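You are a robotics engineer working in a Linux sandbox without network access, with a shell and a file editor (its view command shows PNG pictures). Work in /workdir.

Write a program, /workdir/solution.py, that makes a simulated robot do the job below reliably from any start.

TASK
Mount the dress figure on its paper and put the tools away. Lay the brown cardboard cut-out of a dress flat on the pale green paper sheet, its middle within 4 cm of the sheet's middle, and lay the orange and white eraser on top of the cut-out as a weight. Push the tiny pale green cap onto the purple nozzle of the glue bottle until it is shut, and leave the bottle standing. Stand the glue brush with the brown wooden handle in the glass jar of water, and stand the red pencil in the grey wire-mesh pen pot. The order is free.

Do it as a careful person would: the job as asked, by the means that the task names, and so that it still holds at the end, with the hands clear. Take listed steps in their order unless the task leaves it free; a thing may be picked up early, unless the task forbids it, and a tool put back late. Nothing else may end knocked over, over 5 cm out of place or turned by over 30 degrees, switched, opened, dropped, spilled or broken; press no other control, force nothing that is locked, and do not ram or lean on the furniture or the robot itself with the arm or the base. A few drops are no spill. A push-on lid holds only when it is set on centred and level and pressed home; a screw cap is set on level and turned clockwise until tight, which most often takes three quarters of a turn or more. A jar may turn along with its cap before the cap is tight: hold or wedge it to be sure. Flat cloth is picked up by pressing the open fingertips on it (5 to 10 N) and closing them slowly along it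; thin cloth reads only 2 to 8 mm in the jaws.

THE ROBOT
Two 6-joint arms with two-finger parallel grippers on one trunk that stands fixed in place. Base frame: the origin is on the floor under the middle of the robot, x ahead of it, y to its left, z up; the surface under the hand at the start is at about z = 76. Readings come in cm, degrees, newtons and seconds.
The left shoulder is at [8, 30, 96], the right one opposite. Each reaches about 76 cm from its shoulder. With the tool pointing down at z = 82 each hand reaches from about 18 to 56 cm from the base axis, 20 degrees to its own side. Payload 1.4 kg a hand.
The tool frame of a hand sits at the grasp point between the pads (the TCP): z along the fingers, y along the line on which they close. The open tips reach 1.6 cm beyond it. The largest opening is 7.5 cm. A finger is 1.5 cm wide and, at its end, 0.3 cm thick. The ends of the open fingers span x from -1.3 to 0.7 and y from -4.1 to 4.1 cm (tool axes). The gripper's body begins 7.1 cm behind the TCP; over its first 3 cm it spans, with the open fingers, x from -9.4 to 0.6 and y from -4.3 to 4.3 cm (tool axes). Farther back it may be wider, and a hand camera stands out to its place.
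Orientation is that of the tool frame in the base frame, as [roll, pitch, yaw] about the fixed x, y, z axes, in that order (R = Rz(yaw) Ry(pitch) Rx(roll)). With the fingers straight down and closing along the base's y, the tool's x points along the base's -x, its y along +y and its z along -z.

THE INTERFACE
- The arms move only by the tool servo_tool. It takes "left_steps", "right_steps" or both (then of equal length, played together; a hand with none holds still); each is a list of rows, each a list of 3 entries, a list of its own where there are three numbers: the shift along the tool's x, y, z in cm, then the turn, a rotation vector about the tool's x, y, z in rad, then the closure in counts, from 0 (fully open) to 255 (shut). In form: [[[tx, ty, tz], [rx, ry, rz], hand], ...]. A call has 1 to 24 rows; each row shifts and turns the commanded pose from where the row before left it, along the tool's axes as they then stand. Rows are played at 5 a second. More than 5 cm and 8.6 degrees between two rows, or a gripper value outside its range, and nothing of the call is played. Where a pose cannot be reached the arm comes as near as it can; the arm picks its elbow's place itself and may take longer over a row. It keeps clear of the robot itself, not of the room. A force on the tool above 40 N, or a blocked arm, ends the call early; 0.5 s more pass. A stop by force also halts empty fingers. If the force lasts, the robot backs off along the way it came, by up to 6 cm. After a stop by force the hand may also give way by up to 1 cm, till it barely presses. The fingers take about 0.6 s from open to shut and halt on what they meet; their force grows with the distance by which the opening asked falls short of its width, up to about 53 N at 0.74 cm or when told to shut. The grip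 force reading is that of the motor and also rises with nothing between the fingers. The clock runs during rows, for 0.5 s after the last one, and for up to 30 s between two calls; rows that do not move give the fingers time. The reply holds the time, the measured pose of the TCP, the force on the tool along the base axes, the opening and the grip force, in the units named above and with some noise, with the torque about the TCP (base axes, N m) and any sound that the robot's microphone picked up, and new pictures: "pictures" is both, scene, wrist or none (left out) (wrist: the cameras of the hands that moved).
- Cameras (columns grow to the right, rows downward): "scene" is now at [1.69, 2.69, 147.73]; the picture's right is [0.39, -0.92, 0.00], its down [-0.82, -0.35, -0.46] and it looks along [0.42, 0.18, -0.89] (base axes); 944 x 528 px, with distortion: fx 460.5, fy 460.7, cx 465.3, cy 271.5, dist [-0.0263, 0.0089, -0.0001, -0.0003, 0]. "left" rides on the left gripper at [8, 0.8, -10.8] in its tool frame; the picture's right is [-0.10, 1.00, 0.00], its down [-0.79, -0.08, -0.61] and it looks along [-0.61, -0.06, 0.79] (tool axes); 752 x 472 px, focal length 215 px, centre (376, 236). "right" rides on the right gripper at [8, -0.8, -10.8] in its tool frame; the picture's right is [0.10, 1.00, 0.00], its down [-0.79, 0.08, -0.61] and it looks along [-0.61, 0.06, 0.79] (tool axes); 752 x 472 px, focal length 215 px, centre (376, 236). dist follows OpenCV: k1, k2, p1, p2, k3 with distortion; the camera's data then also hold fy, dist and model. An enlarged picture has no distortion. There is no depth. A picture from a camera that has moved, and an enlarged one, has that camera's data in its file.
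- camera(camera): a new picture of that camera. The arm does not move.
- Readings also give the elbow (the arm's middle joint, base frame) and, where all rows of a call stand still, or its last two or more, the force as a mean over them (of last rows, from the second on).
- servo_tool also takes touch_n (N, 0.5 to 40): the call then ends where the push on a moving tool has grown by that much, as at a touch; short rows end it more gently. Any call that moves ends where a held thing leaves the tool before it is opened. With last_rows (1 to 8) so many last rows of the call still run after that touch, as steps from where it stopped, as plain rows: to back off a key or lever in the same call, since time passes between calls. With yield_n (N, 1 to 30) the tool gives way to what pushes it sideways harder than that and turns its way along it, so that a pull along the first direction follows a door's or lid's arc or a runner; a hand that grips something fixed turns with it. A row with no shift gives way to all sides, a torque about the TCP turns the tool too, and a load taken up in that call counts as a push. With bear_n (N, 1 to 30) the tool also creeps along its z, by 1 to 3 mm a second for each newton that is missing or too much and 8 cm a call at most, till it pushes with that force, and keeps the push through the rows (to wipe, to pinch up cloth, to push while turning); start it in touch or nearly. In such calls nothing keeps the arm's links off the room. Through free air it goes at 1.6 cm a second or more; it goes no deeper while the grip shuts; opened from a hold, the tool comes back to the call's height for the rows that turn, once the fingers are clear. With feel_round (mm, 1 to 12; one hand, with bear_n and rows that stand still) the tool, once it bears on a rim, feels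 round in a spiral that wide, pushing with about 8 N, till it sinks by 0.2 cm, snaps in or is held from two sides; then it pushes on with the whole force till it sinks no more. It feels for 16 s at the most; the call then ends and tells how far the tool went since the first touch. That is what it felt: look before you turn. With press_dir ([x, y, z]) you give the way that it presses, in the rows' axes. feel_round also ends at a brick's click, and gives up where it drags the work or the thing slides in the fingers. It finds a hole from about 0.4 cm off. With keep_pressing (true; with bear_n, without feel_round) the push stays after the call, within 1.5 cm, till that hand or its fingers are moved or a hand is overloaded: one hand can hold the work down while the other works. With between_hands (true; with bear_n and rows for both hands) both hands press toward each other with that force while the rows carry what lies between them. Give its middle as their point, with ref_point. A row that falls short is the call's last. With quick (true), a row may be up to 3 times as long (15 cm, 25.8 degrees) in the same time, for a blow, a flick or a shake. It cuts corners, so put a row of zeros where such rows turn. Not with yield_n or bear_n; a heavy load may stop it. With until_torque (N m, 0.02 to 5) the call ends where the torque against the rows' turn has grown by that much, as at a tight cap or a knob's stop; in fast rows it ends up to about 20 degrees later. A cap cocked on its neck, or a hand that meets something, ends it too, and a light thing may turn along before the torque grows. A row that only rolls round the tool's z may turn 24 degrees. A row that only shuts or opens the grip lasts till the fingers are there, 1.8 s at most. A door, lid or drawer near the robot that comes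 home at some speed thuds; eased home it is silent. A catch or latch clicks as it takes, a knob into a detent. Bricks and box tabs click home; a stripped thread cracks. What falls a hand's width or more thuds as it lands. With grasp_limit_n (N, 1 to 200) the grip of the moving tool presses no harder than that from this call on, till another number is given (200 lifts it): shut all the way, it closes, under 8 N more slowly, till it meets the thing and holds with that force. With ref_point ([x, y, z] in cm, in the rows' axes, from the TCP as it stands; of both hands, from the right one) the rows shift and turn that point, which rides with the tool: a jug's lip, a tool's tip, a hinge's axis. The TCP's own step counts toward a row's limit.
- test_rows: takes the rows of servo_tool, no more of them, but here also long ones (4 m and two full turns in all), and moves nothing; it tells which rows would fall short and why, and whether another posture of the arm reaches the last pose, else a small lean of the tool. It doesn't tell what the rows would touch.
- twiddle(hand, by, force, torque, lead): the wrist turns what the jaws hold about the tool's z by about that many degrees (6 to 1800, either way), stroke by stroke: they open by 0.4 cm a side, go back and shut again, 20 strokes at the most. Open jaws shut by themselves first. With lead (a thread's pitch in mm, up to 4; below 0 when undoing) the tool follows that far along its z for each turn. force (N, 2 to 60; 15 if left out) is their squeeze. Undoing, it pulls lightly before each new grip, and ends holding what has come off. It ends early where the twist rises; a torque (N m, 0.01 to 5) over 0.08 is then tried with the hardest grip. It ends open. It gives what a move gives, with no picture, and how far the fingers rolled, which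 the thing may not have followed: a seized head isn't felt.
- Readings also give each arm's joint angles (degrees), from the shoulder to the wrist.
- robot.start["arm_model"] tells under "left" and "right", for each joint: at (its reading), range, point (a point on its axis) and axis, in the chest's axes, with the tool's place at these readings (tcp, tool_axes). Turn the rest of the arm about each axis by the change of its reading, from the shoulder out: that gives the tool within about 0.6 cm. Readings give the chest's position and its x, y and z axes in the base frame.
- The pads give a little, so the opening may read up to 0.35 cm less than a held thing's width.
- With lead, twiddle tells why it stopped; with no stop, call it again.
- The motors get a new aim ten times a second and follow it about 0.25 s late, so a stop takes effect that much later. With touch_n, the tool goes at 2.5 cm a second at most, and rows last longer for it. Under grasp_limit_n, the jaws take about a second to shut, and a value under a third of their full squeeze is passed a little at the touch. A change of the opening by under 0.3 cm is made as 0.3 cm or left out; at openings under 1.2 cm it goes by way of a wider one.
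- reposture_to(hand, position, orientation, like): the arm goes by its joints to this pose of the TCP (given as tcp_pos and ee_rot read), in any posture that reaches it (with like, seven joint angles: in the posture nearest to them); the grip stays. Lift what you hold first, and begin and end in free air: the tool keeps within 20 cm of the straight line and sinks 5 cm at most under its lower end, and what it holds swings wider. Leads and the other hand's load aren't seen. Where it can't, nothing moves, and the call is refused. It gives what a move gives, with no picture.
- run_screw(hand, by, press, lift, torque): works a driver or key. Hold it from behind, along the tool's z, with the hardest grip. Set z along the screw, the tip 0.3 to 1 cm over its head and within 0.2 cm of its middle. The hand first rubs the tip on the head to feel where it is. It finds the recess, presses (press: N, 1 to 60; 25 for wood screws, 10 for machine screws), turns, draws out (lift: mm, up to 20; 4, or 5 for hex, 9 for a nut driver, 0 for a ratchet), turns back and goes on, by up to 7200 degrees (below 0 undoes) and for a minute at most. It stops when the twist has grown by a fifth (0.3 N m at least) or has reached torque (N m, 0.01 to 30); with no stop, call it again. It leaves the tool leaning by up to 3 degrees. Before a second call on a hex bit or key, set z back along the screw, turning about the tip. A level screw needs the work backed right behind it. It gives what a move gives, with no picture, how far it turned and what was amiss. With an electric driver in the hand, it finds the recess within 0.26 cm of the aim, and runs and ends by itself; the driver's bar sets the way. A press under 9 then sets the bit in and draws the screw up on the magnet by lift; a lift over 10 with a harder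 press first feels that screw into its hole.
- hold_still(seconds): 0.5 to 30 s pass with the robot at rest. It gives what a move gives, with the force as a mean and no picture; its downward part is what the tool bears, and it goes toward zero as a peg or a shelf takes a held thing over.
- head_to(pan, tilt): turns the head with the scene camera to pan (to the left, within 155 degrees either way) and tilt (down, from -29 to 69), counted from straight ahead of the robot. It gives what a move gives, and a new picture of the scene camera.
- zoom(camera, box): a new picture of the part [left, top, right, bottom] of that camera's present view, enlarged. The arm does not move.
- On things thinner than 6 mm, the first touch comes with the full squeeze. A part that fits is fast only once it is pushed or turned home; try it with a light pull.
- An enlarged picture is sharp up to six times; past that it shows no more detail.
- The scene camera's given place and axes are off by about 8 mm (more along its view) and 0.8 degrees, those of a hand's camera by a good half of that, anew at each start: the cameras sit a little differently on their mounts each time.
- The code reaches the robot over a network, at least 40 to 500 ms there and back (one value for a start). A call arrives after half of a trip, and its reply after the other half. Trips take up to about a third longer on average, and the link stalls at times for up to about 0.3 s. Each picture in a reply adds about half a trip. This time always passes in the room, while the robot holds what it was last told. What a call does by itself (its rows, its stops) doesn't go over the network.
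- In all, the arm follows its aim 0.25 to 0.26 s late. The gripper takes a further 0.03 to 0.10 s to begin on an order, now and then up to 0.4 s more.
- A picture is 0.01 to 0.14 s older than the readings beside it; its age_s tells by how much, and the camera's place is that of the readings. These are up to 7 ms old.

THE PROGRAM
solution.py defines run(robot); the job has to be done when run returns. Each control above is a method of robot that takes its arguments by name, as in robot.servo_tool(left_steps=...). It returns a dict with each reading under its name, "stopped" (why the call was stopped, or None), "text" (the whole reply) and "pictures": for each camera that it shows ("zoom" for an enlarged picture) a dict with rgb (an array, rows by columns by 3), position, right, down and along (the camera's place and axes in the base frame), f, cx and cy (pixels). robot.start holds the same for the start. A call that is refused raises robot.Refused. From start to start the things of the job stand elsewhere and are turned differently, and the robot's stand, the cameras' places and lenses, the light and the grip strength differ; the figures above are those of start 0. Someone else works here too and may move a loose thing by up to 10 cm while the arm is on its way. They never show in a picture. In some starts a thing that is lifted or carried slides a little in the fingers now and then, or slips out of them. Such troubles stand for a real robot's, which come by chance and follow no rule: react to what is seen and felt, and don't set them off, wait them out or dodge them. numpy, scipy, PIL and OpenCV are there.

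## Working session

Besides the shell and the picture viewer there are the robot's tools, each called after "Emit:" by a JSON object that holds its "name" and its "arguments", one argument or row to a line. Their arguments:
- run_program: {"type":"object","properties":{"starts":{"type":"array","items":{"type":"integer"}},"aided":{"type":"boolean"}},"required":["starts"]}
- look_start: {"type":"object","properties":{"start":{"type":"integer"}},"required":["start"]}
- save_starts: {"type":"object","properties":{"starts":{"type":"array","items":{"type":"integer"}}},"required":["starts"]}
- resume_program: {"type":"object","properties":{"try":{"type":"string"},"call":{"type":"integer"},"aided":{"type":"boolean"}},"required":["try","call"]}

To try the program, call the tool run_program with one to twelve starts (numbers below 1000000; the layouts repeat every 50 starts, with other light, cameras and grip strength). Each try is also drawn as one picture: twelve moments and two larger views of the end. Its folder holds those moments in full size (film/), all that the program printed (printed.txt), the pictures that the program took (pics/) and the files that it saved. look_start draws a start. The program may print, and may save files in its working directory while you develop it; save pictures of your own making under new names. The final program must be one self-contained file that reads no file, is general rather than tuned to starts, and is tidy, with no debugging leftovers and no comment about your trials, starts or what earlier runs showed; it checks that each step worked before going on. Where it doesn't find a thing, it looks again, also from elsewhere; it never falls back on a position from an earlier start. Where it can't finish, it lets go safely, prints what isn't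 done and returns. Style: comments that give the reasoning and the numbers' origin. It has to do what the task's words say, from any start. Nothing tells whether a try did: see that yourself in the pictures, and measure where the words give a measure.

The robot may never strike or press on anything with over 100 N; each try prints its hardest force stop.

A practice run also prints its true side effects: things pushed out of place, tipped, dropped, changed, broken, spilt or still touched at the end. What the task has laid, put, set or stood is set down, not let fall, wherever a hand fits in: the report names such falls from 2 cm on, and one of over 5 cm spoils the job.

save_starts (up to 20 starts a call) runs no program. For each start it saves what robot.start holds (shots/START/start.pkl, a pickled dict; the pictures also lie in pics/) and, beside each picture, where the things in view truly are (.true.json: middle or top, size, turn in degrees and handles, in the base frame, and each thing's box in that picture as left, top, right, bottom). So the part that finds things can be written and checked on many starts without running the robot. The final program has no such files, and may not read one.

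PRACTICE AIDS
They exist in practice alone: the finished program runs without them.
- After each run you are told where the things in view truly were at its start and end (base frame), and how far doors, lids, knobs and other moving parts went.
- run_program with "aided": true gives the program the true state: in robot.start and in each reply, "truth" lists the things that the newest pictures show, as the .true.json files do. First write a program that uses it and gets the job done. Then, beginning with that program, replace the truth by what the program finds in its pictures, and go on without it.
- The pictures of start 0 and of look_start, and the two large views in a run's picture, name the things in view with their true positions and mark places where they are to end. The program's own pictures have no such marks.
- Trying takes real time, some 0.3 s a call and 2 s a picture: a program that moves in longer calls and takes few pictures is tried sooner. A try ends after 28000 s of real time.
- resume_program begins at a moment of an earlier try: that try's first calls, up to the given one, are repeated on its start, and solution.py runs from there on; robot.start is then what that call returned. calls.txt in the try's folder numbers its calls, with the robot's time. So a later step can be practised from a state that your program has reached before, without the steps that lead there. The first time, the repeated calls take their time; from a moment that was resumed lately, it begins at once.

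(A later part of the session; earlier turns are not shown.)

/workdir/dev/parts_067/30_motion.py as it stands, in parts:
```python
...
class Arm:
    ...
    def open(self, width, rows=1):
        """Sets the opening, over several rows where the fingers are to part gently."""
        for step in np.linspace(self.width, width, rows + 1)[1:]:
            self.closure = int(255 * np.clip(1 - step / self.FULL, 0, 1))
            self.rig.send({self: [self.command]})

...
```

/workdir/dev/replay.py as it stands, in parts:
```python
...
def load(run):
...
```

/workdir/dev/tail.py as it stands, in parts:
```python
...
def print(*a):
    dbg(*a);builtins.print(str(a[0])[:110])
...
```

```bash
cd /workdir; ls; ls runs | tail -20; wc -l dev/parts/*.py; cmp solution.py dev/final_067.py && echo same
```

```text
dev
pics
runs
shots
solution.py
start0
066_start469
066_start512
066_start519
066_start562
066_start569
067_start579
067_start580
067_start581
067_start582
067_start583
067_start584
067_start585
067_start586
067_start587
067_start619
068_start579
069_start579
069_start629
069_start679
069_start729
   174 dev/parts/10_kin.py
   307 dev/parts/20_calib.py
   208 dev/parts/25_see.py
   158 dev/parts/28_body.py
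   222 dev/parts/30_motion.py
   444 dev/parts/35_plan.py
   250 dev/parts/40_scout.py
   221 dev/parts/50_job.py
  1984 total
same
```

```bash
cd /workdir; cat dev/calls.py; cat dev/build.sh; cat dev/ends.py; cat dev/ed.py
```

```text
import pickle,sys,numpy as np,glob
run=glob.glob(f'/workdir/runs/{sys.argv[1]}*')[0];log=pickle.load(open(run+'/log.pkl','rb'));a,b=int(sys.argv[2]),int(sys.argv[3]);nm=sys.argv[4:] 
for i in range(a,min(b+1,len(log))):
    n,k,r=log[i]
    if 'clock' not in r: print(i,n);continue
    s='left' if 'left_steps' in k or k.get('camera')=='left' else 'right'
    t=[(x['centre'],x.get('yaw'),x.get('tilt')) for x in r.get('truth',[]) if any(m==x['name'][-len(m):] for m in nm)]
    print(i,n[:5],s[0],len(k.get(s+'_steps',[])),r['clock'],r[s+'_tcp_pos'],r[s+'_ee_rot'],'F',r[s+'_wrist_force'],'w',r[s+'_width'],r[s+'_gripper_force'],t,(r.get('stopped') or '')[:40],r.get('heard',''))
#!/bin/bash
cd /workdir; cat dev/parts/*.py dev/rec.py dev/tail.py > solution.py; python3 -c "import ast;ast.parse(open('solution.py').read())"
# usage: ends.py RUNPREFIX : montage of the last head picture of each try (middle part), enlarged
import glob,sys,cv2,numpy as np
tiles=[]
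for run in sorted(glob.glob(f'/workdir/runs/{sys.argv[1]}*')):
    im=cv2.imread(sorted(glob.glob(run+'/pics/*_scene.png'))[-1])
    c=cv2.resize(im[130:440,370:680],(400,400),interpolation=cv2.INTER_CUBIC)
    cv2.putText(c,run.split('start')[1],(5,22),0,0.8,(0,0,255),2);tiles.append(c)
while len(tiles)%4: tiles.append(0*tiles[0])
cv2.imwrite(f'/workdir/dev/ends_{sys.argv[1]}.png',np.vstack([np.hstack(tiles[i:i+4]) for i in range(0,len(tiles),4)]))
def sub(f,a,b,n=1):
    s=open('/workdir/dev/parts/'+f).read();assert s.count(a)>=1,(f,a);open('/workdir/dev/parts/'+f,'w').write(s.replace(a,b) if n==0 else s.replace(a,b,n))
def between(f,a,b,new):
    s=open('/workdir/dev/parts/'+f).read();i=s.index(a);j=s.index(b,i) if b else len(s);open('/workdir/dev/parts/'+f,'w').write(s[:i]+new+s[j:])
```

```bash
cd /workdir; python3 dev/ends.py 067; cat dev/parts/30_motion.py
```

```text
# ---------------------------------------------------------------- moving the arms

class Arm:
    """One arm. `motors` are its readings; `q` and `pose` are corrected by the calibration.

    Each joint acts as a spring toward its command, against dry friction. So a command is put
    ahead by the joint's play in the direction of travel, and further ahead to make a force.
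    """

    PLAY = rad([0.2, 0.65, 0.4, 0.3, 0.35, 0.3])            # measured by reversing each joint
    STICKY = [(1, rad(0.7)), (0, rad(0.35)), (2, rad(0.5))]     # joints, and the least moves that they follow
    STIFFNESS = np.array([8e3, 8e3, 8e3, 1e3, 1e3, 1e3])    # N cm per radian, measured by pressing on the table
    FULL = 7.5                                              # the largest opening

    def __init__(self, rig, side):
        start = rig.robot.start
        self.rig, self.side = rig, side
        self.nominal = Chain(start, side)                           # as the robot reckons
        self.chain, self.offset = Chain(start, side), np.zeros(6)   # as calibrated
        self.motors = self.command = self.nominal.read(start, side)
        p, R = self.nominal.pose(self.motors)
        eye, axes = camera_pose(start["pictures"][side])
        self.mount = R.T @ (eye - p), R.T @ axes
        self.closure, self.anchored = 0, False

    @property
    def q(self):
        return self.motors + self.offset

    @property
    def pose(self):
        return self.chain.pose(self.q)

    @property
    def width(self):
        return self.rig.reply[self.side + "_width"]

    def commands(self, path, pace):
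        """One command for each row along the joint waypoints, eased in and out.

        At pace 1 a row is 4 cm or 7 degrees (the limits are 5 cm and 8.6 degrees).
        """
        path = np.vstack([self.motors, np.reshape(path, (-1, 6)) - self.offset])
        dense = np.vstack([path[:1]] + [np.linspace(a, b, 13)[1:] for a, b in zip(path, path[1:])])
        p, R = self.chain.pose(dense)
        turns = np.maximum(norm(rotvec(inverse(R[:-1]) @ R[1:])), np.abs(np.diff(dense, axis=0)).max(1))
        length = np.r_[0, np.cumsum(np.maximum(norm(np.diff(p, axis=0)) / 4, turns / rad(7)) / pace + 1e-9)]
        shares = np.r_[0.45, np.ones(int(length[-1] + 0.2)), 0.6, 0.25]
        marks = np.r_[0, np.cumsum(shares)] / shares.sum() * length[-1]
        aims = np.column_stack([np.interp(marks, length, joint) for joint in dense.T])
        commands, lead = [], np.zeros(6)        # a joint that is to stand still is left slack, so that it cannot jerk
        for before, aim in zip(aims, aims[1:]):
            pull = np.clip(np.abs(aim - before) / rad(0.05), 0, 1)
            lead = lead + pull * (self.PLAY * np.sign(aim - before) - lead)
            commands.append(aim + lead)
        return commands

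    def rows(self, commands):
        """The rows that lead through the commands; a step too long for one row is split."""
        chain = [self.command]
        for command in commands:
            (a, b), (A, B) = self.chain.pose(np.array([chain[-1], command]))
            count = 1 + int(max(norm(b - a) / 4.8, norm(rotvec(A.T @ B)) / rad(8.3)))
            chain += list(np.linspace(chain[-1], command, count + 1)[1:])
        p, R = self.chain.pose(np.array(chain))
        shifts, turns = apply(inverse(R[:-1]), np.diff(p, axis=0)), rotvec(inverse(R[:-1]) @ R[1:])
        return [[shift.tolist(), turned.tolist(), self.closure] for shift, turned in zip(shifts, turns)]

    def anchor(self):
        """Gives the command as a whole pose: rows are relative, and each stop sets it anew, by a little."""
        p, R = self.nominal.pose(self.command)
        self.rig.call(self.rig.robot.reposture_to, hand=self.side, position=p.tolist(),
                      orientation=Rotation.from_matrix(R).as_euler("xyz", degrees=True).tolist(),
                      like=list(self.rig.reply[self.side + "_joint angles"]))
        self.anchored = True

    def travel(self, space, q, pace=1.0):
        self.rig.send({self: self.commands(space.route(self.q, q), pace)}, rest=1)

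    def reach(self, p, R):
        q = self.chain.solve(p, R)
        if not np.isfinite(q).all():
            raise Trouble("the arm cannot reach along its way")
        return q

    def slide(self, goal, R=None, pace=0.4):
        """Moves the TCP in a straight line, at the attitude R or else the present one."""
        p, now = self.pose
        line = np.linspace(p, goal, 2 + int(norm(goal - p) / 1.5))[1:]
        self.rig.send({self: self.commands(self.reach(line, now if R is None else R), pace)})

    def inch(self, goal, R=None, pace=0.3):
        """A short, exact move. A heavy joint that would move too little to break free is left alone,
        and the lighter ones make up for it, which turns the tool by a degree or two.
        """
        q, free = self.reach(goal, self.pose[1] if R is None else R), np.array([1, 1, 1, 1, 1, 0])
        for joint, least in self.STICKY:
            if abs(q[joint] - self.q[joint]) < least:
                q[joint], free[joint] = self.q[joint], 0
                J = self.chain.jacobian(q)[:3] * free
                q += J.T @ np.linalg.solve(J @ J.T + 25 * np.eye(3), goal - self.chain.pose(q)[0])
        self.rig.send({self: self.commands(q, pace)})

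    def settle(self, goal, across, upward):
        """Trims what friction leaves of the TCP's error, till it is within the two tolerances."""
        for _ in range(4):
            miss = goal - self.pose[0]
            if abs(miss[2]) > upward:
                self.inch(goal)
            elif norm(miss[:2]) > across:
                self.inch(goal - miss[2] * UP)

    def lead(self, force):
        """How far each joint's command must be ahead for the tool to push with a force."""
        return force @ self.chain.jacobian(self.q)[:3] / self.STIFFNESS

    def bear(self, force):
        """Makes the hand, where it is, bear down with this force."""
        self.rig.send({self: list(np.linspace(self.command, self.motors + self.lead(-force * UP), 5)[1:])})

    def touch_down(self, goal, R, beyond=1.6):
        """Lowers to `goal` and on by up to `beyond` till the hand meets something, and bears on that with 4 N.

        A step is what 2 N bend the arm by, but no less than friction leaves; lagging by one is a touch.
        """
        step = np.clip(self.chain.jacobian(self.q)[2] @ self.lead(2 * UP), 0.3, 0.4)
        for depth in np.arange(step, beyond + step / 2, step):
            self.slide(goal - depth * UP, R, 0.12)
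            if self.pose[0][2] > goal[2] - depth + 0.9 * step:
                return self.bear(4)

    def lift_off(self):
        """Rises from a touch to 0.5 to 2 mm above it. Friction swallows such small moves, so the aim creeps on.

        The joints are left leaning downward on their friction, so that nothing wedges the hand further up.
        """
        (p, R), aim = self.pose, 0.08
        for _ in range(8):
            rise = self.pose[0][2] - p[2]
            if not 0.05 < rise < 0.2:
                self.slide(p + aim * UP, R, 0.1)
                aim += 0.04 * np.sign(0.12 - rise)
        self.bear(1)

    def push(self, q, force):
        """Presses straight down with `force` from the posture q, or till the robot stops it, then lets up."""
        pressed = q - self.offset + self.lead(-force * UP)
        with contextlib.suppress(Trouble):
            self.rig.send({self: list(np.linspace(self.command, pressed, 9)[1:])}, rest=2)
        self.bear(0)

    def open(self, width, rows=1):
        """Sets the opening, over several rows where the fingers are to part gently."""
        for step in np.linspace(self.width, width, rows + 1)[1:]:
            self.closure = int(255 * np.clip(1 - step / self.FULL, 0, 1))
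            self.rig.send({self: [self.command]})

    def shut(self, squeeze):
        self.closure = 255
        self.rig.send({self: [self.command]}, rest=3, grasp_limit_n=squeeze)


class Rig:
    """The robot with its calibration: plays commands and takes pictures."""

    def __init__(self, robot):
        self.robot, self.reply, self.heard = robot, robot.start, []
        self.arms = [Arm(self, "left"), Arm(self, "right")]
        self.eye = np.array(robot.start["pictures"]["scene"]["position"])
        self.calibration = Calibration(self.arms)

    def note(self, reply):
        self.reply = reply
        self.heard.append(reply.get("heard") or "")
        for arm in self.arms:
            arm.motors = arm.nominal.read(reply, arm.side)

    def call(self, move, **arguments):
        """Makes a move and notes its readings; a move that is refused or cut short is trouble."""
        try:
            self.note(move(**arguments))
        except self.robot.Refused as refusal:
            raise Trouble(refusal) from None
        if self.reply["stopped"] or "out of reach" in self.reply["text"]:
            for arm in self.arms:       # the robot has put its commands back to where the arms are
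                arm.command, arm.anchored = arm.motors, False
            raise Trouble(self.reply["stopped"] or "a pose was out of reach")

    def send(self, commands, rest=0, **options):
        """Plays each arm's commands, all arms together, then `rest` still rows."""
        rows = {arm: arm.rows(own) for arm, own in commands.items()}
        count = max(map(len, rows.values())) + rest
        for arm, own in rows.items():
            own += [[[0, 0, 0], [0, 0, 0], arm.closure]] * (count - len(own))
        for part in np.array_split(np.arange(count), -(-count // 24)):
            steps = {arm.side + "_steps": own[part[0]:part[-1] + 1] for arm, own in rows.items()}
            self.call(self.robot.servo_tool, **steps, **options)
        for arm, own in commands.items():
            arm.command = own[-1]

    def view(self, picture, arm=None, white=None):
        if arm:
            return View(picture, lambda view: self.calibration.hand_camera_pose(arm, view.motors + view.sag),
                        arm, white)
        given = camera_pose(picture)
        return View(picture, lambda view: self.calibration.scene_pose(given), white=white)

    def look(self, arm=None):
        """A picture from an arm's hand, or else from the head."""
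        camera = arm.side if arm else "scene"
        return self.view(self.robot.camera(camera=camera)["pictures"][camera], arm)

    def zoom(self, view, point, radius):
        """An enlargement that shows `radius` round a point; the camera must not have moved since `view`."""
        half = np.clip(view.f[0] * radius / norm(point - view.p), view.size[1] / 12, view.size[1] / 2)
        half = half * view.size / view.size[1]
        middle = np.clip(view.project(point), half, view.size - half)
        reply = self.robot.zoom(camera=view.arm.side if view.arm else "scene",
                                box=np.rint(np.r_[middle - half, middle + half]).astype(int).tolist())
        return self.view(reply["pictures"]["zoom"], view.arm, view.white)
```

```bash
cd /workdir; python3 - <<'E'
import pickle,glob
for run in sorted(glob.glob('runs/069_*')):
    log=pickle.load(open(run+'/log.pkl','rb'))
    for i,(n,k,r) in enumerate(log):
        if n=='servo_tool' and 'out of reach' in r.get('text',''):
            print(run,i,{a:(b if 'steps' not in a else b) for a,b in k.items()})
            print(r['text'][:1500])
            print('prev',log[i-1][0],{a:log[i-1][2].get(a) for a in ('right_tcp_pos','right_ee_rot','right_joint angles','left_tcp_pos')})
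E
```

```text
runs/069_start579 96 {'right_steps': [[[-0.1052082244540515, 0.16481148820620956, -0.6962915679028543], [-0.01243648348566176, -0.007527440027348436, -0.003273538341340609], 131], [[0.28152750917105385, -0.07315017881720999, -0.8395822047291588], [-0.002542804686566581, -0.0006853798587699482, -0.0014981266038241697], 131], [[0.16010173998195704, -0.04441428763181396, -0.4815979196665331], [-1.8484781190287636e-16, -3.8595510927927617e-16, -6.58071075267031e-17], 131], [[0.06963288918511835, -0.0199556577982572, -0.20028013624703772], [0.0, 0.0, 0.0], 131]]}
clock: 217.1
left_tcp_pos: [13.87, 59.71, 99.37]
left_ee_rot: [179.9, -0.2, -104.8]
left_wrist_force: [-0.2, 0.5, 0.5]
left_ft_torque: [-0.02, -0.06, -0.03]
left_width: 7.49
left_gripper_force: 0.1
left_joint angles: [-75.1, 17.9, 0.0, 80.8, 81.6, 90.1, 0.0]
left_elbow: [8.61, 39.79, 121.1]
right_tcp_pos: [17.27, -19.82, 79.86]
right_ee_rot: [-174.7, -18.0, -176.5]
right_wrist_force: [0.4, -1.0, -2.3]
right_ft_torque: [-0.03, -0.02, 0.01]
right_width: 3.63
right_gripper_force: 0.0
right_joint angles: [31.0, 18.7, 0.0, 136.5, 43.1, 86.6, 26.1]
right_elbow: [15.01, -24.6, 121.01]
right hand out of reach, approached as far as the arm can: row 2 (row 2: the arm would meet the robot's body; short by 0.6 cm and 0.0 degrees)
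right joints allow a turn about the tool's z of: [0.0, 0.0]
chest position: [0.02, -0.01, 96.0]
chest axes: [[1.0, 0.0, 0.0], [0.0, 1.0, 0.0], [0.0, 0.0, 1.0]]
head pan, tilt: [0.1, 58.1]
prev servo_tool {'right_tcp_pos': [17.13, -19.92, 79.09], 'right_ee_rot': [-174.5, -18.2, -176.6], 'right_joint angles': [31.0, 20.3, 0.0, 137.0, 41.3, 86.6, 26.2], 'left_tcp_pos': [13.87, 59.71, 99.37]}
runs/069_start629 96 {'right_steps': [[[-0.2429637170208416, 0.2476391752488504, -0.2958919816719385], [-0.0008995851338244826, -0.00810321043143889, 0.002368716534438242], 132], [[0.16994789594889778, -0.024946008189953104, -0.6206069569966094], [-0.005042094971376996, -0.0032580728252241454, 0.005489464307887253], 132], [[0.19630388619732092, -0.05043711968294294, -0.5734379030714727], [-0.0005646648646001276, -0.0004651368445472106, 0.0003061626169731464], 132], [[0.1204934536514766, -0.033417884902284783, -0.3406086295940863], [0.0, 0.0, 0.0], 132], [[0.05167082790331922, -0.014637182816301131, -0.14167082731392283], [0.0, 0.0, 0.0], 132]]}
clock: 226.1
left_tcp_pos: [13.87, 59.87, 99.51]
left_ee_rot: [180.0, 0.7, -104.6]
left_wrist_force: [0.4, 0.6, -0.1]
left_ft_torque: [0.02, -0.03, -0.01]
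left_width: 7.49
left_gripper_force: 0.0
left_joint angles: [-75.3, 17.4, 0.0, 80.9, 81.0, 90.0, 0.1]
left_elbow: [8.51, 39.52, 121.19]
right_tcp_pos: [17.18, -19.84, 79.67]
right_ee_rot: [-174.8, -18.5, -175.7]
right_wrist_force: [0.0, -1.0, -1.8]
right_ft_torque: [-0.01, -0.02, 0.04]
right_width: 3.62
right_gripper_force: 0.0
right_joint angles: [31.1, 19.5, 0.0, 136.4, 43.0, 86.4, 25.4]
right_elbow: [15.3, -24.42, 120.9]
right hand out of reach, approached as far as the arm can: row 3 (row 3: the arm would meet the robot's body; short by 0.5 cm and 0.0 degrees)
right joints allow a turn about the tool's z of: [0.0, 0.0]
chest position: [0.02, 0.01, 95.98]
chest axes: [[1.0, 0.0, 0.0], [0.0, 1.0, 0.0], [0.0, 0.0, 1.0]]
head pan, tilt: [0.0, 58.1]
prev servo_tool {'right_tcp_pos': [17.06, -19.99, 78.75], 'right_ee_rot': [-174.6, -18.8, -175.3], 'right_joint angles': [31.2, 21.5, 0.0, 136.9, 40.8, 86.6, 25.0], 'left_tcp_pos': [13.87, 59.87, 99.51]}
runs/069_start629 97 {'right_steps': [[[-0.09258983801532264, 0.09486618032408058, -0.7310652047665852], [-0.005602814921371274, -0.011801709239589692, -0.000821840988927071], 132], [[0.3021252745247694, -0.08283032641720277, -0.8702566278282867], [-7.201965701240629e-17, -4.219145893142736e-16, -1.725135369523918e-17], 132], [[0.30194003430670074, -0.08296848972109253, -0.8670097347748705], [0.0, 0.0, 0.0], 132], [[0.1806809857092627, -0.0496051310294232, -0.5194396425716022], [0.0, 0.0, 0.0], 132], [[0.07874425542346758, -0.02233991285956207, -0.2160275961464618], [0.0, 0.0, 0.0], 132]]}
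clock: 227.2
left_tcp_pos: [13.87, 59.87, 99.51]
left_ee_rot: [180.0, 0.7, -104.6]
left_wrist_force: [1.3, 0.7, -0.8]
left_ft_torque: [0.01, -0.04, -0.02]
left_width: 7.49
left_gripper_force: 0.0
left_joint angles: [-75.3, 17.3, 0.0, 80.9, 81.0, 90.0, 0.1]
left_elbow: [8.51, 39.52, 121.19]
right_tcp_pos: [17.56, -19.57, 80.76]
right_ee_rot: [-175.2, -17.5, -175.7]
right_wrist_force: [1.0, 0.1, -1.8]
right_ft_torque: [0.01, -0.05, 0.07]
right_width: 3.62
right_gripper_force: 0.1
right_joint angles: [31.2, 17.1, 0.0, 135.5, 45.3, 86.5, 25.6]
right_elbow: [14.29, -24.89, 121.22]
right hand out of reach, approached as far as the arm can: row 2 (row 2: the arm would meet the robot's body; short by 0.6 cm and 0.0 degrees)
right joints allow a turn about the tool's z of: [10.0, 0.0]
chest position: [0.02, 0.01, 95.98]
chest axes: [[1.0, 0.0, 0.0], [0.0, 1.0, 0.0], [0.0, 0.0, 1.0]]
head pan, tilt: [0.0, 58.1]
prev servo_tool {'right_tcp_pos': [17.18, -19.84, 79.67], 'right_ee_rot': [-174.8, -18.5, -175.7], 'right_joint angles': [31.1, 19.5, 0.0, 136.4, 43.0, 86.4, 25.4], 'left_tcp_pos': [13.87, 59.87, 99.51]}
```

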